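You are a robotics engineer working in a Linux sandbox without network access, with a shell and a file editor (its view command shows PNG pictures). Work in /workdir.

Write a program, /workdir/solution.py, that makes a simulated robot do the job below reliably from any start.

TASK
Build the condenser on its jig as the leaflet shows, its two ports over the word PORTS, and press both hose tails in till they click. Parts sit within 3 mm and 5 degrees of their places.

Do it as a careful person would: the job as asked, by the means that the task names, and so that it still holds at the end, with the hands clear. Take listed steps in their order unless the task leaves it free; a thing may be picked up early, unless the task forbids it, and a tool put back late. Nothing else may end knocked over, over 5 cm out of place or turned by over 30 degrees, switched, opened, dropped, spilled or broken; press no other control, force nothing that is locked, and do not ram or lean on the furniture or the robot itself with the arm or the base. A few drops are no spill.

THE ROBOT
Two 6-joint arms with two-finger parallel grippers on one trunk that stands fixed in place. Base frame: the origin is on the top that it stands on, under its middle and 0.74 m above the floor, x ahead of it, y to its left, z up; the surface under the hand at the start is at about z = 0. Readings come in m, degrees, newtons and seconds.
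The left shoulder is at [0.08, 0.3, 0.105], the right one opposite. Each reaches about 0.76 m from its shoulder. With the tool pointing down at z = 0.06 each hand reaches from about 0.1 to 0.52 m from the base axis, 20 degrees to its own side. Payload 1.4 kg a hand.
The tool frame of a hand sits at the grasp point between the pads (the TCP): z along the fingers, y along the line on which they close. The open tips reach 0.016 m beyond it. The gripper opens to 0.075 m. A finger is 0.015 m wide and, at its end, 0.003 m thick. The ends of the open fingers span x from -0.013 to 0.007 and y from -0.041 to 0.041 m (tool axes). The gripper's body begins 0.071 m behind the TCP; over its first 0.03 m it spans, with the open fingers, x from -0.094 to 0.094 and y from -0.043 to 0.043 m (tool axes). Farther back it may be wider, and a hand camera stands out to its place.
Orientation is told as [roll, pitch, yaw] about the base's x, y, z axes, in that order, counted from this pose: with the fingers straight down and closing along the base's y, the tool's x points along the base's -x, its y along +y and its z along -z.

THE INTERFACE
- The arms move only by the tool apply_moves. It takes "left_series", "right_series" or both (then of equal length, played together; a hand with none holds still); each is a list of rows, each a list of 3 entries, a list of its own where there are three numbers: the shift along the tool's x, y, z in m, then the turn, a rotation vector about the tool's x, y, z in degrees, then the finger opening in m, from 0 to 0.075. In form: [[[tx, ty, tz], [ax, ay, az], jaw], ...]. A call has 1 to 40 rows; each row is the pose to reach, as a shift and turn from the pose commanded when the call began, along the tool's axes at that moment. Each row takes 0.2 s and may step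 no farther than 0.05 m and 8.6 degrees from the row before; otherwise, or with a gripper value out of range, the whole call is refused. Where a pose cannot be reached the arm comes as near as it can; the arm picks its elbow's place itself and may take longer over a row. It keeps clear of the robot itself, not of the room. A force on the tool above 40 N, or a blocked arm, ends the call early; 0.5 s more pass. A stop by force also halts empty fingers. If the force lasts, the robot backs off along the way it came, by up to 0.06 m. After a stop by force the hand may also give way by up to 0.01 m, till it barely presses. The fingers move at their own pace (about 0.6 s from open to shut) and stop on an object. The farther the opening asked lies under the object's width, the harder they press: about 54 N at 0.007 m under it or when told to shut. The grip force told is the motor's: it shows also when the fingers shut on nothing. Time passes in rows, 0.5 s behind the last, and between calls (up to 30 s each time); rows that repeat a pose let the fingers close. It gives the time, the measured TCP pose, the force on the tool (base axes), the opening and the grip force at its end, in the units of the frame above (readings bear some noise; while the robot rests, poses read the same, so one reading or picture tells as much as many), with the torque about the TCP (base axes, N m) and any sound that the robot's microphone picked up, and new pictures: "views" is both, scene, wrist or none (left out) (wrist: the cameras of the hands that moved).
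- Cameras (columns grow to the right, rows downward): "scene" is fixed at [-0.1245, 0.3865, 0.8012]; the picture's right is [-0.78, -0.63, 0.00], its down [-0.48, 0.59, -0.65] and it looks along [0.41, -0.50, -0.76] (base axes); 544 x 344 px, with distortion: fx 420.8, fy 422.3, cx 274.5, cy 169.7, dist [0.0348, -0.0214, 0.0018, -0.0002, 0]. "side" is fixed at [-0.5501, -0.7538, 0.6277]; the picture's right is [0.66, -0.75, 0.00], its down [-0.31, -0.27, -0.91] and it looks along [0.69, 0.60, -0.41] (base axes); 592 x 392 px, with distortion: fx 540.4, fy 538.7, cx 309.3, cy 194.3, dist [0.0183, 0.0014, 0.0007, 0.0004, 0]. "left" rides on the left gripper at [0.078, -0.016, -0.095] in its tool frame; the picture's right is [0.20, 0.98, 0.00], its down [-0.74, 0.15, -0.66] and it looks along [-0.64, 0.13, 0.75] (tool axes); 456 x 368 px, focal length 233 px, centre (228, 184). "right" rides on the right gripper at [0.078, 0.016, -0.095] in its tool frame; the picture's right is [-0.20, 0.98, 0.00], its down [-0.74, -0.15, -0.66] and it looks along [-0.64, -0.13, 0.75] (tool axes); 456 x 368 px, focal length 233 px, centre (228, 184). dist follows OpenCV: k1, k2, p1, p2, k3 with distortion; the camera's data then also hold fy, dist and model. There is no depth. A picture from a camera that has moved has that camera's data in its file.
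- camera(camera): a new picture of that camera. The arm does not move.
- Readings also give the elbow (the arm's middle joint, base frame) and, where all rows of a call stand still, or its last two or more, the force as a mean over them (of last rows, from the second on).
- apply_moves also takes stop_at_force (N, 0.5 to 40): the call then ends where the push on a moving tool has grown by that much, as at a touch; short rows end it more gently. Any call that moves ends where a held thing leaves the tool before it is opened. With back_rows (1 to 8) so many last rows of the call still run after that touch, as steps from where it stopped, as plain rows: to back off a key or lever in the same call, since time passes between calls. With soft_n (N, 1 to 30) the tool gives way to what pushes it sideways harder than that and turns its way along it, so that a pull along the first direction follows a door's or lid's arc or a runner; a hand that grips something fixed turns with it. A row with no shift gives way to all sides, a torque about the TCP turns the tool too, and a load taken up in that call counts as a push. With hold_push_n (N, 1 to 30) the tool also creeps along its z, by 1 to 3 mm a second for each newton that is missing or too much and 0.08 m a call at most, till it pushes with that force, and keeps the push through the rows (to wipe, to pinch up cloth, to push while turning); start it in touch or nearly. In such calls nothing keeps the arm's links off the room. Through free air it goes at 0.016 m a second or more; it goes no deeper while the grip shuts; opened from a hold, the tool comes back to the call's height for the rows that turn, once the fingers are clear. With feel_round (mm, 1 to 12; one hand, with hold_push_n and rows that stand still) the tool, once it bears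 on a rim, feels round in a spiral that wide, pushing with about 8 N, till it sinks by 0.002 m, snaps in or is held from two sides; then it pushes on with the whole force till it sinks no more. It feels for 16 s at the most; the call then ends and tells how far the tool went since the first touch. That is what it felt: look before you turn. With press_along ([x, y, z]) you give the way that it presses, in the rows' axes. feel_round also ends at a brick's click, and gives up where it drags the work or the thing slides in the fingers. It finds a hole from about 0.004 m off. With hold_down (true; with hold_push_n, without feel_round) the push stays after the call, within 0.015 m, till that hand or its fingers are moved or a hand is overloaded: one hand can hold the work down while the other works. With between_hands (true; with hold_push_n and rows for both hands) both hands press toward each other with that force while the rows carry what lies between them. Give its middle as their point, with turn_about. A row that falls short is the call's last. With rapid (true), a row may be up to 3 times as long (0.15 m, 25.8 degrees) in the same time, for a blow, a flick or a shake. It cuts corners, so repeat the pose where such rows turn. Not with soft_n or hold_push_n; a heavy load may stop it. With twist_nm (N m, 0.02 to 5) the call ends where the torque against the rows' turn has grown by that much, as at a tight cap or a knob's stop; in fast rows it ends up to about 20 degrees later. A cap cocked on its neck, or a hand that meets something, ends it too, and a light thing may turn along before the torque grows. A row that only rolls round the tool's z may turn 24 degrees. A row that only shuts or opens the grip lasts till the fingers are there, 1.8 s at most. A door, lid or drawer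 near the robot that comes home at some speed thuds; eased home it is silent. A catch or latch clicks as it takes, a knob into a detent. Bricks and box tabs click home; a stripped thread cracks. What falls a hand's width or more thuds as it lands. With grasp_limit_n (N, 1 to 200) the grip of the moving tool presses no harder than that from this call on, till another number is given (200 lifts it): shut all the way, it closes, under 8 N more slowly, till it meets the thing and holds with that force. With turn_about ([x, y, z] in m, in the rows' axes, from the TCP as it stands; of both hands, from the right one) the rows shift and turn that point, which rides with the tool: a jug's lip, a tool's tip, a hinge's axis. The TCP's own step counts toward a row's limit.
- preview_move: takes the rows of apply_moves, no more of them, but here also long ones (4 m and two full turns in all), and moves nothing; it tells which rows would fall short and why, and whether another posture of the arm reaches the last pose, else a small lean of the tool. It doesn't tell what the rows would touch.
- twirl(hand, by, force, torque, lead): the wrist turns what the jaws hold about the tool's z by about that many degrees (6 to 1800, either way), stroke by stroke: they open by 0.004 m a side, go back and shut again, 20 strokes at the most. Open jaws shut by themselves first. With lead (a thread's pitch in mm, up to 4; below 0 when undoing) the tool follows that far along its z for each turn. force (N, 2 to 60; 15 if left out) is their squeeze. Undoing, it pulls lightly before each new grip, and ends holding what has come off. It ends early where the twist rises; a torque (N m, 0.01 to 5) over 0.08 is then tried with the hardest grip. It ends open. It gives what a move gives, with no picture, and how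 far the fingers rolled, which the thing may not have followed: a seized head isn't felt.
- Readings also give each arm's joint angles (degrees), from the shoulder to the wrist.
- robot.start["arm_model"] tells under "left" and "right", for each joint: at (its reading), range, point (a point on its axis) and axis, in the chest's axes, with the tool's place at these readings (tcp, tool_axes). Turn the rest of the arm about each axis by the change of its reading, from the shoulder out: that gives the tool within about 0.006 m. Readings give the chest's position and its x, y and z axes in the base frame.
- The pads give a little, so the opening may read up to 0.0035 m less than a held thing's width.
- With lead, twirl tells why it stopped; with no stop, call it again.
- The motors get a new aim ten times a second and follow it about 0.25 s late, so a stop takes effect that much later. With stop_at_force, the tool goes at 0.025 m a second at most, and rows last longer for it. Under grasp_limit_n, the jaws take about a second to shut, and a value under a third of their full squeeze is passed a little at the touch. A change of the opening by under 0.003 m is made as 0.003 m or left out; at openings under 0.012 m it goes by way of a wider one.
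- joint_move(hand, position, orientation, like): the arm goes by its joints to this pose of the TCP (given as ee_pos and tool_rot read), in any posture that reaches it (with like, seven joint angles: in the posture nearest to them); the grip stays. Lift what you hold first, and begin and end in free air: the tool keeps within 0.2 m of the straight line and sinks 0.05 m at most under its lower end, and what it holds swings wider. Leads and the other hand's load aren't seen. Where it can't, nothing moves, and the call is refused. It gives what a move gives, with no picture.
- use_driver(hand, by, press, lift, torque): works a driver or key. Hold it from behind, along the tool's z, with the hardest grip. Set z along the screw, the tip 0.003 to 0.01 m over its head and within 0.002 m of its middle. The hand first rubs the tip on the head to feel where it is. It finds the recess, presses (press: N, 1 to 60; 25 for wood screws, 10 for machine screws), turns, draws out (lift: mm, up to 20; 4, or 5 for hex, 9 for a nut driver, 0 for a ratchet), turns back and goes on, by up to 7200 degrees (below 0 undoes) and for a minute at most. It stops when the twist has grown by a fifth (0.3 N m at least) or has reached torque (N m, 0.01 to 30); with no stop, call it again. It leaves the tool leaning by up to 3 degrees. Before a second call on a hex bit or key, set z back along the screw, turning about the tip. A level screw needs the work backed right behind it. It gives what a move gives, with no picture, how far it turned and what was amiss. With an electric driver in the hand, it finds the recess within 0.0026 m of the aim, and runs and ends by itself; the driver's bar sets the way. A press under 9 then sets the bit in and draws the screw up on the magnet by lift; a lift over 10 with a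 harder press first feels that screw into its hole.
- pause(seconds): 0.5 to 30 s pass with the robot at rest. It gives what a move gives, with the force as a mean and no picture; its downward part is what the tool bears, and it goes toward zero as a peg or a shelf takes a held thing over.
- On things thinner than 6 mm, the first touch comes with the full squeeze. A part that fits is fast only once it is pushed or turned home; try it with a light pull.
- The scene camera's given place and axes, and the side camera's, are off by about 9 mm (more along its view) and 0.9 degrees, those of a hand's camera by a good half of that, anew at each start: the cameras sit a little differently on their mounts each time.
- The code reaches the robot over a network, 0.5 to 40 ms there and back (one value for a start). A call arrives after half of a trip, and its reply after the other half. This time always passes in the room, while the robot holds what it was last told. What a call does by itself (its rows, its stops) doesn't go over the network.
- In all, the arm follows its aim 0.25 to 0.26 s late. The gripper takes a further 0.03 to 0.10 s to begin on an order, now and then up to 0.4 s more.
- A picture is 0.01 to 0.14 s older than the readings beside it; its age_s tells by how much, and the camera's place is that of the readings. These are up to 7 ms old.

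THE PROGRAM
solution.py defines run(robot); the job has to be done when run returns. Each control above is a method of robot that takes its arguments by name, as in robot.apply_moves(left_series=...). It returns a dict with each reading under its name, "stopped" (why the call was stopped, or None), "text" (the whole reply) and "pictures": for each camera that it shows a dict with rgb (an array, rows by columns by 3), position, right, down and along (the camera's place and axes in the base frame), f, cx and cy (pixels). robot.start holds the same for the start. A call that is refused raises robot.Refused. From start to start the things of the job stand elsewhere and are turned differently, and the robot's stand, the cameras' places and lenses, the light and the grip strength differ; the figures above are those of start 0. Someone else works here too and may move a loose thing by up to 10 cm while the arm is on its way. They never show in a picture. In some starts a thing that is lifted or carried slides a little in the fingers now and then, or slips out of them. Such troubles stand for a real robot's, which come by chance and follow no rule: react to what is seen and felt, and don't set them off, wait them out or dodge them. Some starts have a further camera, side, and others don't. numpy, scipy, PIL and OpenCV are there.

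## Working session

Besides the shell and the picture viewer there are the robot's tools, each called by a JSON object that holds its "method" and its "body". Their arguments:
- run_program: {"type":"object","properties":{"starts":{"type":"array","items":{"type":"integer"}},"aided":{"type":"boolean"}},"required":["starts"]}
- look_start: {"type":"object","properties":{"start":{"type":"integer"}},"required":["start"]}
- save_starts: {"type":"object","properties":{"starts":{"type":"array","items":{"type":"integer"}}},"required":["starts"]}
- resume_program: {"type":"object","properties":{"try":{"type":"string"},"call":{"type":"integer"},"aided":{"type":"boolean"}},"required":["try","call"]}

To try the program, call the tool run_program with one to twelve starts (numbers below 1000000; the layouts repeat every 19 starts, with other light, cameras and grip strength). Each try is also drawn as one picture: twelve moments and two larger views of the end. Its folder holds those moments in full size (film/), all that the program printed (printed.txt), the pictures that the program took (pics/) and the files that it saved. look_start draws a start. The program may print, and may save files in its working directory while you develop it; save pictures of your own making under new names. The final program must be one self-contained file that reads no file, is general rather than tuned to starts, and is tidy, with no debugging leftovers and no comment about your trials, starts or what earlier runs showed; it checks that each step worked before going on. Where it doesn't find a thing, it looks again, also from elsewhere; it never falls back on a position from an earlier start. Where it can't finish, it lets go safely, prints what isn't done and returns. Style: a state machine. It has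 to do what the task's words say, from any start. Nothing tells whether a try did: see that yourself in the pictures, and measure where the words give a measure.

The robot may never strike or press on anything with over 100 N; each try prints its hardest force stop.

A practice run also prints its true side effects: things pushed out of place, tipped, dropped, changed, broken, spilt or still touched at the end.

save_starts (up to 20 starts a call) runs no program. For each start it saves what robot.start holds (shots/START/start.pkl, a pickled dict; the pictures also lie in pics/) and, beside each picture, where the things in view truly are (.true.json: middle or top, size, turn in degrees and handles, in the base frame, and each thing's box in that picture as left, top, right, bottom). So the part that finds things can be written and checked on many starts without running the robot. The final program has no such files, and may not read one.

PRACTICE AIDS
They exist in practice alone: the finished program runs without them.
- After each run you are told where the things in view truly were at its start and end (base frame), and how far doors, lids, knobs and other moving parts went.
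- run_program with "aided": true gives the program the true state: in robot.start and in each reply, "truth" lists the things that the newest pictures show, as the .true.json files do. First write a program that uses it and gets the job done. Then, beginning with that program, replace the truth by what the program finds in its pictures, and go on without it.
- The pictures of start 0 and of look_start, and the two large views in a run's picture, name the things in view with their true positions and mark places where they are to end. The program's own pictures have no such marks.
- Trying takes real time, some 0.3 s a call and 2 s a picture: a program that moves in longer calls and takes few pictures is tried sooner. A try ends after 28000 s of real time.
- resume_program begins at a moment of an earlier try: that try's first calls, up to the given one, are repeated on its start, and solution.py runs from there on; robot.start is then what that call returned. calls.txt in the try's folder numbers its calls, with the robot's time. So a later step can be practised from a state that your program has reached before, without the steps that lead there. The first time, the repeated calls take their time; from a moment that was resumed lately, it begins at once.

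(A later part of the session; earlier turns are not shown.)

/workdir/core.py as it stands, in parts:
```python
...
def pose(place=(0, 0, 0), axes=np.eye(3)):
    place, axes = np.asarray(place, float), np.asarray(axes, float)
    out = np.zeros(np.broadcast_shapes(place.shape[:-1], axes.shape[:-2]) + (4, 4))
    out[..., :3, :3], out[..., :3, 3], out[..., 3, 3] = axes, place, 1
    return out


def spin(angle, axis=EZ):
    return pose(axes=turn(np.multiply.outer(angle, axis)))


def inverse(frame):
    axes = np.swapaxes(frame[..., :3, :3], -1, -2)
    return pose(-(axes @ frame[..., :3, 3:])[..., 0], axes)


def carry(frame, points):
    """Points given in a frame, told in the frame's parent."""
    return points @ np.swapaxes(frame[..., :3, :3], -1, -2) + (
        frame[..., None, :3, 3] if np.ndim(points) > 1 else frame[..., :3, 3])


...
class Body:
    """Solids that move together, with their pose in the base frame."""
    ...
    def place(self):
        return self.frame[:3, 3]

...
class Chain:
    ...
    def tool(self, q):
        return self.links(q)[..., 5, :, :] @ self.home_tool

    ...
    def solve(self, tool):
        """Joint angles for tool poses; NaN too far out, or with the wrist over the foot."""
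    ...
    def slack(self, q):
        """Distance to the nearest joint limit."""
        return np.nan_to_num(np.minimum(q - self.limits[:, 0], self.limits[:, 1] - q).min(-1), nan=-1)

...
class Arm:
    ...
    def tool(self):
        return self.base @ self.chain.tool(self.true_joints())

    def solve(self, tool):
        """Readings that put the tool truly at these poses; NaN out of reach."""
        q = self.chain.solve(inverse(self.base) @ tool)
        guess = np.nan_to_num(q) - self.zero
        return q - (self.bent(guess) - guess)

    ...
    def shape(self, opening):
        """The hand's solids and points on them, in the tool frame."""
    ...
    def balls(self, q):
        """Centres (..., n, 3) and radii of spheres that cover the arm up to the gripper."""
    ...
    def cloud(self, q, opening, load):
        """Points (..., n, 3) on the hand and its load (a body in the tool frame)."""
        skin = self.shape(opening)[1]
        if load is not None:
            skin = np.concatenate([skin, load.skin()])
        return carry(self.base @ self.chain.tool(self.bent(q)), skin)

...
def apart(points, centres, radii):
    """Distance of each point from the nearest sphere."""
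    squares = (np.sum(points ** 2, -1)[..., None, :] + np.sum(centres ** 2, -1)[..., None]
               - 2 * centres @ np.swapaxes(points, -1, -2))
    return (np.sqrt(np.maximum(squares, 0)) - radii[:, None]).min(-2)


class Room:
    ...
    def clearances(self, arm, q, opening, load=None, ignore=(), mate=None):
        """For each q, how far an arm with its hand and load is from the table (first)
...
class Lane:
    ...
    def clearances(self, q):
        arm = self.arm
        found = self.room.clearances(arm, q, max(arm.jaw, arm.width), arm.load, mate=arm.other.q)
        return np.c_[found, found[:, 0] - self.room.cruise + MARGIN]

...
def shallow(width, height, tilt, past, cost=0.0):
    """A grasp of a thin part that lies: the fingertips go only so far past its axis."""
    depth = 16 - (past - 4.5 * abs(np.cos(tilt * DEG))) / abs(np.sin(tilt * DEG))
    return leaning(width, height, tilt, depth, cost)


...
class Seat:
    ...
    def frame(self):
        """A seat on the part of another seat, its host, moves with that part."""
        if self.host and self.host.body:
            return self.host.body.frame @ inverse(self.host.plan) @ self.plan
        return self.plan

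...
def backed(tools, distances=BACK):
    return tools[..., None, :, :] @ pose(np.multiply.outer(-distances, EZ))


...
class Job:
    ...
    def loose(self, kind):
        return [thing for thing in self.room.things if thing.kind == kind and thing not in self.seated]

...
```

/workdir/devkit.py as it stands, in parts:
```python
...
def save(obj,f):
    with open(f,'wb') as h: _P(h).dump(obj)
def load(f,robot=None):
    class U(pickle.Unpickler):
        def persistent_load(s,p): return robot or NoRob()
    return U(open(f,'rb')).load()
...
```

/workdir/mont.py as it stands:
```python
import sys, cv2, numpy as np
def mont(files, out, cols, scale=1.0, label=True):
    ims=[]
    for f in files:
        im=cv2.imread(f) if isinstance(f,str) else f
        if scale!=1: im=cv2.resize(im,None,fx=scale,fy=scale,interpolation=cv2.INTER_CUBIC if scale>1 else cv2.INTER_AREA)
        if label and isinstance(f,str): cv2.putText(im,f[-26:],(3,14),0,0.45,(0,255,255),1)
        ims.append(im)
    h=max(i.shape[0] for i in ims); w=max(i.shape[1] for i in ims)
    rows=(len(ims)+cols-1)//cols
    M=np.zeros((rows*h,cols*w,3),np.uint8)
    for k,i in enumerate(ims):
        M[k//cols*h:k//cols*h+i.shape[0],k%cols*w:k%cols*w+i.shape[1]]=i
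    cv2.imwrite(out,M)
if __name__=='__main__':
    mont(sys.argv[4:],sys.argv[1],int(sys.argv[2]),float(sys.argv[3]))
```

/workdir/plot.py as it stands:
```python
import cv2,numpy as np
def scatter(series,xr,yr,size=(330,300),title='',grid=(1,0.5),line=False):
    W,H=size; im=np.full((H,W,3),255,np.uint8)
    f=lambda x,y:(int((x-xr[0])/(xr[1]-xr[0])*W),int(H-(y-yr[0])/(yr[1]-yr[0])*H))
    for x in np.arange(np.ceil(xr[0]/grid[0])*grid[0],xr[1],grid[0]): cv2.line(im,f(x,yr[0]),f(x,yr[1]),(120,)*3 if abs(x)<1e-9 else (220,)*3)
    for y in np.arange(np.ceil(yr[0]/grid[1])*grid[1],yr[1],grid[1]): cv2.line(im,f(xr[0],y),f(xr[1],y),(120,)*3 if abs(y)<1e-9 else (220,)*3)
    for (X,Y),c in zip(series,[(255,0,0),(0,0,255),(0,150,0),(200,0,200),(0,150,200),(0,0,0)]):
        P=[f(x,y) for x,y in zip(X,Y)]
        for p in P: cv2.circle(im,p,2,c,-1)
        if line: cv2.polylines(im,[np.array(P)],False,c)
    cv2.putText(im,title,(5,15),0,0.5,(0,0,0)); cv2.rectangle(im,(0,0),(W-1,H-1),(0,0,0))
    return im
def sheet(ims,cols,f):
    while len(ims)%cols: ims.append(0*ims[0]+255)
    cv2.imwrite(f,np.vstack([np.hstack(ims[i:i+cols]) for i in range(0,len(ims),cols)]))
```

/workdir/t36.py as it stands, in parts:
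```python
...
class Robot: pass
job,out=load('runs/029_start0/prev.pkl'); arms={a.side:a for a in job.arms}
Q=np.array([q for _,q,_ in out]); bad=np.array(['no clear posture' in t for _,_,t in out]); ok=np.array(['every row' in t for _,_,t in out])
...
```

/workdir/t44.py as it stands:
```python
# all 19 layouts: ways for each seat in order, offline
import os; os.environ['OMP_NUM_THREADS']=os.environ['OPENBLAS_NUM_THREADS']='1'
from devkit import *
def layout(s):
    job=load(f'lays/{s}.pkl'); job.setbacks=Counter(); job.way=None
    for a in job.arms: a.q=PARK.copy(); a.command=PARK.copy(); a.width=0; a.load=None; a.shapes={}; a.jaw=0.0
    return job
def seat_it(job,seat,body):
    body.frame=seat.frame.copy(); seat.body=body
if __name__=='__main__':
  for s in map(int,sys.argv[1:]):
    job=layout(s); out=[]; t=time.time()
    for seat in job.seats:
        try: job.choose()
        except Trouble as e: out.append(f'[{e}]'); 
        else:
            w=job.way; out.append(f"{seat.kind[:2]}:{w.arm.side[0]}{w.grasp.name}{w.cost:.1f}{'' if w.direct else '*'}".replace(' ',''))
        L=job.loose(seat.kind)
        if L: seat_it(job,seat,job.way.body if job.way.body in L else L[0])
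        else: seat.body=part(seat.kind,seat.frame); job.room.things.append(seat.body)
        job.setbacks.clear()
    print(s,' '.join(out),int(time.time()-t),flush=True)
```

```bash
cd /workdir && cat > t45.py <<'EOF'
from t44 import *
for s in (0,1,7,14,15):
    job=layout(s); room=job.room
    for b in job.loose('tail'):
        r=np.hypot(*(b.place[:2]-(0.06,-0.3)))
        if r>0.16 and s!=1: continue
        print(s,b.place/MM,b.frame[:3,2],'r',round(r/MM))
        names=['table','elbowtable','outreach','self','wristball','footR','footL','walls','pole0','pole1']+[t.kind for t in room.things]
        for arm in job.arms:
          for skew in (0,-15,15,-30,30):
            best=[]
            G=GRASPS['tail']+[shallow(22,7,t,6.5) for t in (-135,120,135,-112,-98)]
            for g in G:
                c0=pose(carry(b.frame,np.array([0,0,g.tools[0][2,3]])))
                tools=c0@spin(skew*DEG)@inverse(c0)@b.frame@g.tools
                low=carry(tools,arm.shape(g.opening)[1])[...,2].min(1)
                q=arm.solve(backed(tools)); sl=arm.chain.slack(q).min(1)
                for k in np.flatnonzero((sl>2*DEG)&(low>0.0)):
                    c=room.clearances(arm,q[k],g.opening,ignore=[b]).min(0); c[0]+=0.002; best.append((c.min(),g.name,k,c.argmin(),low[k],sl[k]))
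            best.sort(key=lambda e:-e[0])
            if best: print('   ',arm.side,skew,[(round(c/MM,1),n,int(k),names[i],round(l/MM,1),round(x/DEG)) for c,n,k,i,l,x in best[:3]])
EOF
python3 t45.py | sed 's/np.float64//g; s/[()]//g'
```

```text
0 [ 172.31 -314.37    9.5 ] [-0.82  0.57  0.  ] r 113
    right 0 [-3.0, 25, -120, 0, 'self', 3.3, 11, -5.4, 7, -120, 0, 'self', 3.3, 11, -6.2, 7, -112, 0, 'self', 3.2, 14]
    right -15 [5.3, 7, -120, 0, 'table', 3.3, 12, 5.2, 7, -112, 0, 'table', 3.2, 14, 5.1, 7, -105, 0, 'table', 3.1, 16]
    right 15 [-10.0, 25, -120, 0, 'self', 3.3, 11, -12.5, 'ends', 21, 'footR', 1.9, 14, -18.8, 7, -120, 0, 'self', 3.3, 10]
    right -30 [5.3, 7, -120, 0, 'table', 3.3, 13, 5.1, 7, -112, 0, 'self', 3.2, 15, -3.1, 7, -105, 0, 'self', 3.1, 16]
    right 30 [-18.4, 25, -120, 0, 'self', 3.3, 10, -24.7, 'ends', 21, 'self', 1.9, 15, -27.3, 7, -120, 0, 'self', 3.3, 10]
    left 0 [-24.8, 'ends', 23, 'footR', 1.2, 44, -60.5, 25, -48, 0, 'footR', 2.7, 26]
    left -15 [-47.0, 25, -55, 0, 'footR', 2.7, 18, -47.5, 7, -48, 0, 'footR', 2.7, 41, -47.6, 25, -48, 0, 'footR', 2.7, 47]
    left 15 [-31.2, 'ends', 23, 'footR', 1.2, 61, -34.0, 'ends', 22, 'footR', 1.3, 37]
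    left -30 [-32.3, 7, -55, 0, 'footR', 2.7, 16, -33.2, 7, -48, 0, 'footR', 2.7, 51, -36.4, 25, -55, 0, 'footR', 2.7, 37]
    left 30 [-31.2, 'ends', 23, 'footR', 1.2, 69, -32.2, 'ends', 22, 'footR', 1.3, 48]
1 [ 188.39 -345.67    9.5 ] [-0.94  0.34  0.  ] r 136
    right 0 [-1.8, 'ends', 21, 'self', 1.9, 14, -2.0, 25, -120, 0, 'self', 3.2, 6, -4.1, 7, -120, 0, 'self', 3.2, 5]
    right -15 [5.3, 25, -120, 0, 'table', 3.2, 7, 4.4, 7, -120, 0, 'self', 3.2, 6, 3.9, 'ends', 21, 'table', 1.9, 12]
    right 15 [0.8, 'ends', 15, 'footR', 1.9, 13, 0.8, 'ends', 16, 'self', 2.0, 15, -5.3, 7, -120, 0, 'self', 3.2, 6]
    right -30 [5.3, 7, -120, 0, 'table', 3.2, 7, 5.3, 25, -120, 0, 'table', 3.2, 8, 5.2, 7, -112, 0, 'table', 3.2, 11]
    right 30 [4.0, 'ends', 16, 'table', 2.0, 14, 3.9, 'ends', 15, 'table', 1.9, 11, 3.6, 'ends', 17, 'self', 2.4, 16]
    left 0 [-3.8, 'ends', 23, 'footR', 1.4, 39]
    left 15 [-7.5, 'ends', 23, 'footR', 1.4, 52]
    left 30 [-19.6, 'ends', 23, 'footR', 1.4, 55]
1 [ 259.52 -160.51    9.5 ] [-0.86 -0.51  0.  ] r 243
    right 0 [5.0, 25, -90, 0, 'table', 3.0, 23, 4.9, 7, -78, 0, 'table', 2.9, 34, 4.9, 25, -78, 0, 'table', 2.9, 33]
    right -15 [5.0, 25, -90, 0, 'table', 3.0, 23, 4.9, 7, -78, 0, 'table', 2.9, 33, 4.9, 25, -78, 0, 'table', 2.9, 32]
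    right 15 [5.0, 25, -90, 0, 'table', 3.0, 23, 4.9, 7, -78, 0, 'table', 2.9, 34, 4.9, 25, -78, 0, 'table', 2.9, 33]
    right -30 [5.1, 25, -105, 0, 'table', 3.1, 12, 5.0, 25, -90, 0, 'table', 3.0, 23, 4.9, 7, -78, 0, 'table', 2.9, 32]
    right 30 [5.0, 25, -90, 0, 'table', 3.0, 23, 5.0, 'ends', 18, 'table', 3.0, 14, 4.9, 7, -78, 0, 'table', 2.9, 33]
    left 0 [-0.4, 'ends', 20, 'tail', 1.7, 33, -0.8, 'ends', 21, 'tail', 1.4, 53, -1.0, 'ends', 22, 'tail', 1.3, 71]
    left -15 [-1.6, 'ends', 23, 'tail', 1.4, 56, -1.7, 'ends', 20, 'tail', 1.7, 33, -2.0, 'ends', 21, 'tail', 1.4, 53]
    left 15 [3.4, 'ends', 23, 'table', 1.4, 61, 3.0, 'ends', 22, 'tail', 1.3, 67, 2.7, 7, 135, 18, 'tail', 2.6, 24]
    left -30 [5.2, 25, 65, 18, 'table', 3.2, 15, 5.2, 7, 65, 18, 'table', 3.2, 18, 5.1, 25, 78, 18, 'table', 3.1, 8]
    left 30 [4.9, 25, 105, 18, 'table', 2.9, 8, 4.9, 7, 105, 18, 'table', 2.9, 9, 4.7, 7, 120, 18, 'table', 2.7, 31]
7 [ 163.52 -249.88    9.84] [-1.    0.07  0.  ] r 115
    right 0 [3.2, 25, -120, 7, 'table', 1.2, 9, 3.1, 25, -105, 7, 'table', 1.1, 13, 2.7, 7, -120, 7, 'table', 0.7, 8]
    right -15 [4.0, 7, -120, 6, 'table', 2.0, 11, 4.0, 7, -112, 6, 'table', 2.0, 14, 3.9, 7, -105, 6, 'table', 1.9, 16]
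    right 15 [-2.5, 25, -120, 7, 'tail', 1.2, 9, -2.8, 7, -120, 7, 'self', 0.7, 8, -6.3, 7, -112, 7, 'self', 0.6, 11]
    right -30 [4.1, 25, -120, 6, 'footR', 2.3, 12, 4.0, 7, -120, 6, 'table', 2.0, 12, 4.0, 7, -112, 6, 'table', 2.0, 15]
    right 30 [-4.9, 25, -120, 7, 'self', 1.2, 9, -16.8, 7, -120, 7, 'self', 0.7, 8, -17.0, 25, -120, 6, 'self', 2.3, 9]
    left 0 [-24.3, 'ends', 29, 'footR', 1.7, 76, -33.2, 'ends', 28, 'footR', 1.6, 57, -39.9, 'ends', 27, 'footR', 1.8, 34]
    left -15 [-16.3, 'ends', 29, 'footR', 1.7, 63, -21.7, 7, -65, 7, 'footR', 0.2, 14, -27.2, 25, -65, 7, 'footR', 0.8, 15]
    left 15 [-26.2, 'ends', 29, 'footR', 1.7, 75, -29.1, 'ends', 28, 'footR', 1.6, 59, -30.1, 'ends', 27, 'footR', 1.8, 36]
    left -30 [-1.7, 'ends', 29, 'footR', 1.7, 52, -13.2, 7, -65, 7, 'footR', 0.2, 26, -17.2, 7, -55, 7, 'footR', 0.1, 43]
    left 30 [2.1, 7, 135, 25, 'table', 0.1, 6, -2.0, 25, -120, 7, 'footR', 1.2, 15, -4.1, 7, -120, 7, 'tail', 0.7, 8]
14 [ 155.3 -332.2    9.5] [-0.75  0.66  0.  ] r 101
    right 0 [-11.2, 25, -120, 0, 'self', 3.2, 12, -13.6, 7, -120, 0, 'self', 3.2, 12, -14.1, 7, -112, 0, 'self', 3.2, 15]
    right -15 [3.8, 7, -112, 0, 'self', 3.2, 15, 1.2, 7, -120, 0, 'self', 3.2, 13, 0.2, 7, -105, 0, 'footR', 3.1, 17]
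    right 15 [-17.8, 25, -120, 0, 'self', 3.2, 12, -20.4, 'ends', 21, 'footR', 1.9, 15, -26.6, 7, -120, 0, 'self', 3.2, 11]
    right -30 [1.4, 7, -120, 0, 'footR', 3.2, 14, 1.0, 7, -112, 0, 'footR', 3.2, 16, -6.3, 7, -105, 0, 'self', 3.1, 17]
    right 30 [-26.2, 25, -120, 0, 'self', 3.2, 12, -30.5, 'ends', 15, 'footR', 1.9, 15, -33.7, 'ends', 21, 'footR', 1.9, 15]
    left -15 [-56.8, 25, -48, 0, 'footR', 2.7, 40, -57.0, 7, -48, 0, 'footR', 2.7, 26]
    left 15 [-37.3, 'ends', 23, 'footR', 1.4, 49]
    left -30 [-42.4, 7, -48, 0, 'footR', 2.7, 40, -46.4, 25, -48, 0, 'footR', 2.7, 49]
    left 30 [-39.1, 'ends', 23, 'footR', 1.4, 61, -39.8, 'ends', 22, 'footR', 1.3, 31]
15 [ 159.54 -375.2     9.5 ] [-0.94  0.35  0.  ] r 125
    right 0 [-11.3, 'ends', 16, 'footR', 2.0, 15, -15.5, 'ends', 15, 'footR', 1.9, 13, -16.4, 7, -120, 0, 'self', 3.2, 8]
    right -15 [-14.7, 25, -120, 0, 'self', 3.3, 8, -15.5, 'ends', 15, 'footR', 1.9, 14, -15.7, 7, -120, 0, 'self', 3.2, 8]
    right 15 [-7.5, 'ends', 17, 'footR', 2.4, 16, -10.4, 'ends', 16, 'footR', 2.0, 14, -13.5, 'ends', 15, 'footR', 1.9, 12]
    right -30 [-3.4, 25, -120, 0, 'self', 3.3, 9, -4.0, 'ends', 21, 'cone', 1.9, 13, -7.2, 7, -120, 0, 'self', 3.2, 8]
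    right 30 [-5.3, 'ends', 15, 'footR', 1.9, 10, -5.6, 'ends', 16, 'footR', 2.0, 14, -5.9, 'ends', 17, 'footR', 2.4, 16]
    left 15 [-35.2, 'ends', 23, 'footR', 1.2, 30]
    left 30 [-53.6, 'ends', 23, 'footR', 1.2, 35]
```

```bash
cd /workdir && cat runs/029_start0/solution.py; head -c 2500 runs/029_start0/printed.txt; ls runs/029_start0; grep -n "hose tail" runs/02[3-6]_start0/log.txt | head
```

```text
import os; os.environ['OMP_NUM_THREADS']=os.environ['OPENBLAS_NUM_THREADS']='1'
import sys; sys.path.insert(0,'/workdir')
from devkit import *
def run(robot):
    job=Job(robot); job.wake(); rng=np.random.default_rng(1); out=[]
    t=time.time()
    for arm in job.arms:
        n=0
        while n<450:
            q=rng.uniform([-70,-60,115,-90,0,-180],[110,20,175,90,180,180])*DEG
            if arm.chain.slack(q)<3*DEG: continue
            f=job.room.clearances(arm,q[None],0.045)[0]
            if f[0]<0.002 or min(f[3],f[5],f[6])>0.05 or f.min()<-0.01: continue
            step=inverse(arm.chain.tool(arm.command))@arm.chain.tool(q)
            row=[step[:3,3].tolist(),Rotation.from_matrix(step[:3,:3]).as_rotvec(degrees=True).tolist(),0.045]
            o=robot.preview_move(**{arm.side+'_series':[row]}); n+=1
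            out.append((arm.side,q,o['text']))
    save((job,out),'prev.pkl'); print(time.time()-t); print(out[0][2][:600]); print(out[1][2][:600])
234.67783999443054
every row is in reach
right hand would fall short: row 1 (row 1: joint 4 at its end (1 is at the shoulder); short by 0.212 m and 41.0 degrees; no clear posture reaches the last pose from here; it does with the tool turned by [13.0, -8.0, -2.0] degrees about the base axes)
calls.txt
film
film.png
pics
prev.pkl
printed.txt
solution.py
runs/026_start0/log.txt:14:the upper hose tail right (7 -120) 1.9 False
runs/026_start0/log.txt:28:the upper hose tail right (7 65) 1.4 True
```

```bash
cd /workdir && cat > t47.py <<'EOF'
from devkit import *
import re
job,out=load('runs/029_start0/prev.pkl')
c=Counter(re.sub(r'[-\d.]+','#',t)[:260] for _,_,t in out)
for k,v in c.most_common(22): print(v,k)
EOF
python3 t47.py
```

```text
Traceback (most recent call last):
  File "/workdir/t47.py", line 3, in <module>
    job,out=load('runs/029_start0/prev.pkl')
            ~~~~^^^^^^^^^^^^^^^^^^^^^^^^^^^^
  File "/workdir/devkit.py", line 23, in load
    return U(open(f,'rb')).load()
           ~~~~~~~~~~~~~~~~~~~~^^
AttributeError: Can't get attribute 'Robot' on <module '__main__' from '/workdir/t47.py'>
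```

```bash
cd /workdir && cat > t47.py <<'EOF'
from devkit import *
import re
class Robot:
    def __setstate__(s,d): pass
job,out=load('runs/029_start0/prev.pkl')
if __name__=='__main__':
  c=Counter(re.sub(r'[-\d.]+','#',t)[:260] for _,_,t in out)
  for k,v in c.most_common(16): print(v,k)
EOF
python3 t47.py; cat t37.py | head -30
```

```text
536 every row is in reach
70 right hand would fall short: row # (row #: joint # at its end (# is at the shoulder); short by # m and # degrees; another posture of the arm reaches the last pose)
64 left hand would fall short: row # (row #: joint # at its end (# is at the shoulder); short by # m and # degrees; another posture of the arm reaches the last pose)
56 left hand would fall short: row # (row #: the arm would meet the robot's body; short by # m and # degrees; no clear posture reaches the last pose from here; it does with the tool turned by [#, #, #] degrees about the base axes)
47 right hand would fall short: row # (row #: the arm would meet the robot's body; short by # m and # degrees; no clear posture reaches the last pose from here; it does with the tool turned by [#, #, #] degrees about the base axes)
39 left hand would fall short: row # (row #: joint # at its end (# is at the shoulder); short by # m and # degrees; no clear posture reaches the last pose from here; it does with the tool turned by [#, #, #] degrees about the base axes)
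35 right hand would fall short: row # (row #: joint # at its end (# is at the shoulder); short by # m and # degrees; no clear posture reaches the last pose from here; it does with the tool turned by [#, #, #] degrees about the base axes)
12 right hand would fall short: row # (row #: the arm would meet the robot's body; short by # m and # degrees; another posture of the arm reaches the last pose)
11 right hand would fall short: row # (row #: joint # at its end (# is at the shoulder); short by # m and # degrees; no clear posture reaches the last pose from here)
11 left hand would fall short: row # (row #: the arm would meet the robot's body; short by # m and # degrees; another posture of the arm reaches the last pose)
9 left hand would fall short: row # (row #: joint # at its end (# is at the shoulder); short by # m and # degrees; no clear posture reaches the last pose from here)
4 left hand would fall short: row # (row #: the arm would meet the robot's body; short by # m and # degrees; no clear posture reaches the last pose from here)
3 right hand would fall short: row # (row #: the arm would meet the robot's body; short by # m and # degrees; no clear posture reaches the last pose from here)
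2 left hand would fall short: row # (row #: joint #, # at its end (# is at the shoulder); short by # m and # degrees; no clear posture reaches the last pose from here; it does with the tool turned by [#, #, #] degrees about the base axes)
1 left hand would fall short: row # (row #: joint #, # at its end (# is at the shoulder); short by # m and # degrees; another posture of the arm reaches the last pose)
import os; os.environ['OMP_NUM_THREADS']=os.environ['OPENBLAS_NUM_THREADS']='1'
from devkit import *
import cProfile,pstats
job,name,n=load('runs/028_start1/st/0083_insert.pkl'); room=job.room; R,L=job.arms
q=L.q+np.random.default_rng(0).normal(size=(240,6))*0.3+np.array([0.7,0.2,0.3,-0.5,0,0])
print(L.cloud(q,0,None).shape,len(room.things))
p=cProfile.Profile(); p.enable(); t=time.time(); room.clearances(L,q,0.0,mate=R.q); print(time.time()-t); p.disable()
pstats.Stats(p).sort_stats('cumtime').print_stats(12)
t=time.time(); room.clearances(L,q[:3],0.0,mate=R.q); print(time.time()-t)
```

```bash
cd /workdir && cat > t48.py <<'EOF'
from t47 import *
rows=[]
for side,q,t in out:
    arm=[a for a in job.arms if a.side==side][0]; arm.shapes=getattr(arm,'shapes',{})
    bad='no clear posture' in t
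    if not bad and 'every row' not in t: continue
    skin=arm.shape(0.045)[1]; cloud=arm.cloud(q,0.045,None); c,r=arm.balls(q)
    foot=arm.chain.points[0]*(1,1,0)
    g=[Body('f',[s],pose(foot)).gap(cloud) for s in FOOT]
    up=apart(cloud[None],c[None,:5],r[:5])[0]
    wb=apart(c[None,9:],c[None,:5],r[:5])[0]-r[9:]
    rows.append((bad,g[0].min(),g[1].min(),up.min(),wb.min(),*skin[g[0].argmin()],*skin[up.argmin()],*(cloud[g[0].argmin()]-foot),q[2],q[3]))
R=np.array(rows); bad=R[:,0]>0
np.save('/tmp/R.npy',R)
from plot import *
import inspect; print(inspect.signature(scatter),inspect.signature(sheet))
print(bad.sum(),(~bad).sum())
for name,k,o in (('cyl',1,[2,3]),('plate',2,[1,3]),('upper',3,[1,2])):
    m=R[:,o].min(1)>0.022
    print(name,[(lo,int((bad&m&(R[:,k]>=lo*MM)&(R[:,k]<lo*MM+0.004)).sum()),int((~bad&m&(R[:,k]>=lo*MM)&(R[:,k]<lo*MM+0.004)).sum())) for lo in range(-12,32,4)])
m=R[:,3]<0.025
for r in R[m][np.argsort(R[m][:,3])][::2]: print(int(r[0]),np.round(r[1:5]/MM),np.round(r[8:11]/MM),np.round(r[14:]/DEG))
EOF
python3 t48.py | head -90
```

```text
Traceback (most recent call last):
  File "/workdir/t48.py", line 1, in <module>
    from t47 import *
  File "/workdir/t47.py", line 5, in <module>
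    job,out=load('runs/029_start0/prev.pkl')
            ~~~~^^^^^^^^^^^^^^^^^^^^^^^^^^^^
  File "/workdir/devkit.py", line 23, in load
    return U(open(f,'rb')).load()
           ~~~~~~~~~~~~~~~~~~~~^^
AttributeError: Can't get attribute 'Robot' on <module '__main__' from '/workdir/t48.py'>
```

```bash
cd /workdir && sed -i 's/^job,out=load/import __main__; __main__.Robot=Robot\njob,out=load/' t47.py && python3 t48.py | head -90
```

```text
(series, xr, yr, size=(330, 300), title='', grid=(1, 0.5), line=False) (ims, cols, f)
206 536
cyl [(-12, 0, 0), (-8, 0, 0), (-4, 0, 0), (0, 0, 0), (4, 0, 0), (8, 0, 0), (12, 2, 0), (16, 1, 2), (20, 2, 6), (24, 1, 13), (28, 3, 22)]
plate [(-12, 0, 0), (-8, 0, 0), (-4, 1, 0), (0, 2, 0), (4, 0, 0), (8, 4, 0), (12, 4, 2), (16, 1, 1), (20, 1, 7), (24, 1, 3), (28, 1, 6)]
upper [(-12, 1, 2), (-8, 0, 7), (-4, 1, 7), (0, 1, 5), (4, 1, 5), (8, 1, 10), (12, 2, 14), (16, 1, 36), (20, 2, 30), (24, 1, 41), (28, 4, 45)]
1 [  4. 116. -22.  71.] [ 105.    9. -105.] [141.  58.]
1 [ -5.  17. -17.  63.] [  96.    7. -114.] [145.  60.]
1 [ -5.  44. -16.  30.] [  86.    5. -123.] [154.  59.]
1 [  0. 104. -16.  32.] [  83.  -17. -121.] [151.  73.]
1 [ -0.  52. -15.  -9.] [  86.    5. -123.] [158.  85.]
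0 [ -0.  53. -14.  30.] [-95. -46. -45.] [143.  73.]
1 [ -7.  45. -14. -10.] [-44.  43. -82.] [155.  73.]
1 [  2. 107. -13.  80.] [ 100.  -34. -104.] [136.  79.]
1 [ -8.  80. -13.  51.] [  83.  -17. -121.] [149.  61.]
1 [ 22.  82. -13.  48.] [  86.    5. -123.] [144.  73.]
1 [ 20. 132. -13.  85.] [ 105.    9. -105.] [135.  68.]
1 [ -1.  32. -12.  25.] [  83.  -17. -121.] [155.  58.]
1 [  8.  58. -11.  49.] [  80.  -30. -121.] [147.  74.]
1 [ -3.  73. -11.  63.] [ 105.    9. -105.] [145.  48.]
1 [  7.  79. -11.   9.] [  83.  -17. -121.] [154.  82.]
1 [ 23.  21. -11.  22.] [  81.   30. -123.] [153.  76.]
1 [  1.  72. -10.  54.] [ 80.   3. -96.] [143.  72.]
0 [ -2.  61. -10.  29.] [ -7.  46. -45.] [140.  81.]
1 [ -1.  62. -10.  40.] [  86.    5. -123.] [155.  35.]
0 [ 47. 112.  -9.  86.] [ 105.    9. -105.] [127.  82.]
0 [ 1. 35. -9. 25.] [  5.  47. -56.] [145.  83.]
1 [-7. 41. -9. 37.] [  81.   30. -123.] [157.  34.]
1 [ 2. 76. -9. 11.] [-82. -43. -74.] [148.  83.]
1 [ 3.  9. -8. 32.] [  5. -47. -56.] [145.  68.]
1 [-8. 43. -8. 76.] [ 100.  -34. -104.] [138.  76.]
0 [20. 67. -8. 55.] [ 105.   -8. -104.] [136.  81.]
1 [-9. 22. -8. -3.] [-94.  43. -82.] [156.  83.]
0 [ 55. 129.  -7.  96.] [ 105.    9. -105.] [124.  85.]
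0 [ 63. 118.  -7.  90.] [ 105.   -8. -104.] [131.  78.]
0 [ 4. 58. -6. 37.] [  5. -47. -56.] [143.  71.]
1 [-10.  40.  -6. -13.] [ -7. -43. -82.] [159.  72.]
0 [ 44. 156.  -6.  91.] [ 103.   21. -105.] [130.  80.]
0 [ 55. 155.  -6.  92.] [ 100.   34. -105.] [129.  77.]
0 [ 30. 116.  -5.  75.] [ 100.   34. -105.] [129.  84.]
0 [42. 96. -5. 78.] [ 105.    9. -105.] [132.  80.]
0 [ 7. 64. -5. 86.] [ 97.  -6. -94.] [134.  67.]
1 [  5.  45.  -5. -33.] [  86.    5. -123.] [164.  80.]
1 [21. 35. -5. -5.] [  81.   30. -123.] [160.  67.]
0 [ 8.  2. -5.  8.] [-20. -43. -82.] [152.  65.]
1 [ 1. 24. -4. 19.] [-57. -47. -56.] [145.  77.]
0 [ 8. 86. -4. 35.] [-95. -47. -56.] [144.  72.]
1 [-3.  7. -4. 12.] [-94.  43. -82.] [155.  68.]
1 [-6. 10. -4. 31.] [  70.   -1. -102.] [146.  74.]
1 [  9.  40.  -3. -65.] [  81.   30. -123.] [172.  85.]
0 [ 12. 117.  -3.  78.] [ 105.    9. -105.] [138.  47.]
0 [12. 72. -3. 89.] [ 100.  -34. -104.] [132.  79.]
0 [23. 70. -2. 48.] [  95.   -6. -112.] [142.  67.]
0 [ 25. 104.  -2.  26.] [  81.   30. -123.] [151.  78.]
1 [ 0. 76. -2. 37.] [  81.   30. -123.] [156.  36.]
0 [ 36. 148.  -2.  91.] [ 105.   -8. -104.] [129.  84.]
1 [-8. 38. -1. 24.] [  80.  -30. -121.] [160.  42.]
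0 [31. 61. -1. 39.] [  80.  -30. -121.] [148.  81.]
1 [ 9. 93. -1. 91.] [ 102.  -21. -104.] [130.  79.]
1 [ 5. 41. -0. 34.] [  86.   -4. -121.] [158.  35.]
0 [ 67. 124.  -0.  69.] [  80.  -30. -121.] [139.  80.]
1 [-3. 79.  0. -2.] [  86.    5. -123.] [169.   0.]
1 [ 25.  33.   1. -49.] [  80.  -30. -121.] [169.  71.]
0 [10. 48.  1. 46.] [  5.  46. -45.] [139.  77.]
1 [ 2. 29.  1. 33.] [  65.  -26. -102.] [149.  58.]
0 [ 40. 102.   1.  28.] [  86.   -4. -121.] [154.  62.]
0 [ 8. 41.  1.  9.] [  5.  43. -82.] [158.  58.]
1 [11.  7.  1. 37.] [  5. -47. -56.] [142.  83.]
0 [ 11. 105.   2.  76.] [ 105.    9. -105.] [139.  47.]
0 [ 9. 73.  2. 79.] [ 100.  -34. -104.] [138.  51.]
0 [19. 82.  2. 14.] [  81.   30. -123.] [158.  58.]
1 [ -9.  40.   2. -21.] [ -7.  43. -82.] [163.  67.]
0 [12. 34.  2. 33.] [  5. -43. -82.] [148.  60.]
0 [ 66. 114.   2.  94.] [ 105.   -8. -104.] [127.  72.]
1 [ 9. 15.  2. 21.] [-94.  43. -82.] [152.  69.]
0 [ 36. 128.   2.  86.] [ 105.   -8. -104.] [134.  58.]
1 [-3. 81.  3. 11.] [  81.   30. -123.] [166.  19.]
0 [12. 65.  3. 72.] [ 105.   -8. -104.] [141.  47.]
1 [ 1. 10.  3. 21.] [-94.  43. -82.] [150.  77.]
0 [ 15. 101.   3.  91.] [ 105.    9. -105.] [130.  74.]
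0 [18. 81.  3. 71.] [  5. -26.   8.] [128.  84.]
0 [ 15. 102.   4.  88.] [ 105.    9. -105.] [132.  64.]
0 [ 8. 28.  4. 16.] [-94.  43. -82.] [157.  54.]
0 [39. 39.  4. 98.] [ 100.   34. -105.] [124.  81.]
1 [  9.  50.   4. -21.] [  81.   30. -123.] [171.  38.]
1 [ 16.  32.   4. -58.] [  86.    5. -123.] [171.  71.]
0 [27. 53.  5. -6.] [  80.  -30. -121.] [162.  60.]
0 [ 3. 55.  5. -1.] [-94.  43. -82.] [157.  74.]
0 [13. 84.  5. 59.] [  93.  -19. -112.] [147.  38.]
0 [ 35. 123.   5.  44.] [  86.    5. -123.] [148.  72.]
1 [  4.  28.   5. -53.] [  86.   -4. -121.] [169.  74.]Exception ignored on flushing sys.stdout:
BrokenPipeError: [Errno 32] Broken pipe
```

```bash
cd /workdir && cat > t48.py <<'EOF'
from t47 import *
from scipy.optimize import differential_evolution
S=[]
for side,q,t in out:
    arm=[a for a in job.arms if a.side==side][0]
    bad='no clear posture' in t
    if not bad and 'every row' not in t: continue
    skin=arm.shape(0.045)[1]; cloud=carry(arm.chain.tool(q),skin)-arm.chain.points[0]*(1,1,0)
    c,r=arm.balls(q)
    cam=(skin[:,0]>0.02); fing=(skin[:,2]>-0.055)
    near=np.linalg.norm(cloud[:,:2],axis=1)<0.16
    S.append((bad,cloud[near],np.where(cam,0,np.where(fing,1,2))[near],c-arm.chain.points[0]*(1,1,0),q))
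bad=np.array([s[0] for s in S])
print('envelope of OK samples: min radius by z and group; min max(|x|,|y|)')
for g,n in enumerate(('cam','finger','rail')):
    P=np.concatenate([s[1][s[2]==g] for s in S if not s[0]])
    print(n,[(z,int(np.hypot(*P[m,:2].T).min()/MM),int(np.abs(P[m,:2]).max(1).min()/MM)) for z in range(0,150,12) for m in [(P[:,2]>=z*MM)&(P[:,2]<z*MM+0.012)] if m.any()])
P=np.concatenate([s[1] for s in S if not s[0]])
print('plate', [(z,int(np.abs(P[m,0]).min()/MM)) for z in range(0,40,4) for m in [(P[:,2]>=z*MM)&(P[:,2]<z*MM+0.004)&(np.abs(P[:,1])>0.06)&(np.abs(P[:,1])<0.1)] if m.any()])
W=np.concatenate([s[3][9:] for s in S if not s[0]]); print('wrist balls',np.hypot(*W[:,:2].T).reshape(-1,6).min(0)/MM)
allP=np.concatenate([s[1] for s in S]); G=np.concatenate([s[2] for s in S]); idx=np.concatenate([[k]*len(s[1]) for k,s in enumerate(S)]).astype(int)
keep=(np.abs(allP[:,0])<0.1)&(allP[:,2]<0.15); allP,G,idx=allP[keep],G[keep],idx[keep]
def box(P,h,top):
    d=np.maximum(np.c_[np.abs(P[:,:2])-h,P[:,2]-top],0); return np.linalg.norm(d,axis=1)
def gapf(p):
    g=np.minimum(box(allP,p[0:2],p[2]),box(allP,p[3:5],p[5]))-p[6:9][G]
    o=np.full(len(S),0.1); np.minimum.at(o,idx,g); return o
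def loss(p):
    o=gapf(p); return np.sum(1/(1+np.exp(np.clip(np.where(bad,-o,o)/0.001,-30,30))))
r=differential_evolution(loss,[(0.02,0.06),(0.02,0.06),(0.03,0.12),(0.02,0.06),(0.06,0.12),(0,0.03),(0,0.04),(0,0.04),(0,0.04)],maxiter=40,popsize=8,seed=1,polish=False)
o=gapf(r.x); print(r.x/MM,r.fun,'bad but predicted ok',(bad&(o>0)).sum(),'ok but predicted bad',(~bad&(o<0)).sum())
for k in np.flatnonzero(bad&(o>0.002)): print(int(o[k]/MM),np.round(S[k][4]/DEG),np.round(np.hypot(*S[k][3][9:,:2].T)/MM),np.round(S[k][3][9:,2]/MM))
EOF
timeout 550 python3 t48.py | head -60
```

```text
envelope of OK samples: min radius by z and group; min max(|x|,|y|)
cam [(0, 59, 45), (12, 50, 50), (24, 51, 46), (36, 48, 46), (48, 55, 49), (60, 51, 50), (72, 61, 55), (84, 67, 57), (96, 67, 54), (108, 53, 51), (120, 52, 45), (132, 55, 43), (144, 49, 40)]
finger [(0, 72, 70), (12, 75, 72), (24, 72, 66), (36, 61, 50), (48, 60, 50), (60, 66, 49), (72, 67, 49), (84, 58, 43), (96, 56, 42), (108, 52, 38), (120, 50, 37), (132, 64, 46), (144, 51, 40)]
rail [(0, 91, 89), (12, 67, 67), (24, 68, 59), (36, 69, 55), (48, 50, 38), (60, 54, 41), (72, 58, 44), (84, 62, 47), (96, 56, 47), (108, 55, 49), (120, 56, 51), (132, 51, 42), (144, 53, 47)]
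plate [(4, 96), (8, 37), (12, 39), (16, 35), (20, 34), (24, 32), (28, 30), (32, 35), (36, 26)]
wrist balls [ 0.11  2.8  99.4  42.99 60.74 78.31]
[ 24.86  24.24 111.27  20.65  83.43  23.53  33.29  21.44  39.99] 54.44116092209612 bad but predicted ok 22 ok but predicted bad 27
3 [-59. -14. 162. -21. 168. -30.] [108. 137. 235. 197. 206. 218.] [228. 186. 194. 142. 137. 133.]
95 [ 79. -58. 134.  64.  93.  -4.] [ 30.  19. 116.  67.  90. 109.] [347. 362. 347. 305. 278. 255.]
20 [ 69. -42. 144.  73.  40.  -9.] [ 43.  94. 166. 102. 108. 117.] [318. 310. 243. 236. 213. 194.]
30 [ 58.   5. 154.  75. 173.   9.] [167. 187. 165. 127. 129. 137.] [208. 160.  64. 117. 115. 112.]
68 [ 92.  11. 140.  56. 171. -13.] [213. 240. 263. 206. 206. 211.] [222. 178.  82. 112. 107. 103.]
4 [ 97. -12. 160.  67. 166.  -2.] [116. 145. 155. 102. 103. 113.] [229. 186.  88. 126. 118. 112.]
10 [ 73. -21. 170.  84. 174. -18.] [ 74. 103.  84.  45.  55.  76.] [217. 174.  77. 129. 126. 124.]
3 [ 87. -12. 172.  85. 166. -75.] [ 86. 106.  66.  39.  47.  69.] [201. 153.  63. 122. 118. 115.]
3 [  9. -47. 165.  84.  12.  74.] [ 24.  70. 104.  43.  54.  75.] [244. 222. 130. 154. 146. 141.]
7 [109. -27. 165.  58. 173. -93.] [ 72. 108. 149.  87.  93. 107.] [233. 196. 106. 125. 120. 116.]
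11 [-14. -11. 161.  83. 172. -71.] [116. 144. 125.  85.  88. 101.] [225. 182.  85. 137. 134. 131.]
7 [ 39. -48. 167.  50.  13.  49.] [ 21.  67. 144.  80.  89. 105.] [237. 214. 152. 141. 132. 125.]
9 [-69. -43. 136.  56. 118.  -7.] [ 36.  87. 181. 124. 141. 157.] [343. 342. 310. 278. 250. 227.]
7 [ 25.  10. 130.  79. 156.  43.] [235. 269. 271. 222. 215. 213.] [252. 214. 115. 157. 146. 136.]
8 [ 31.   6. 132.  78.  69.   8.] [219. 255. 264. 211. 192. 176.] [262. 225. 127. 165. 138. 115.]
12 [  5.   7. 137.  68. 150.   8.] [213. 245. 260. 205. 198. 196.] [244. 203. 106. 141. 126. 113.]
100 [-47.  -8. 138.  74.  22. -30.] [168. 209. 239. 180. 177. 180.] [287. 256. 162. 188. 175. 165.]
```

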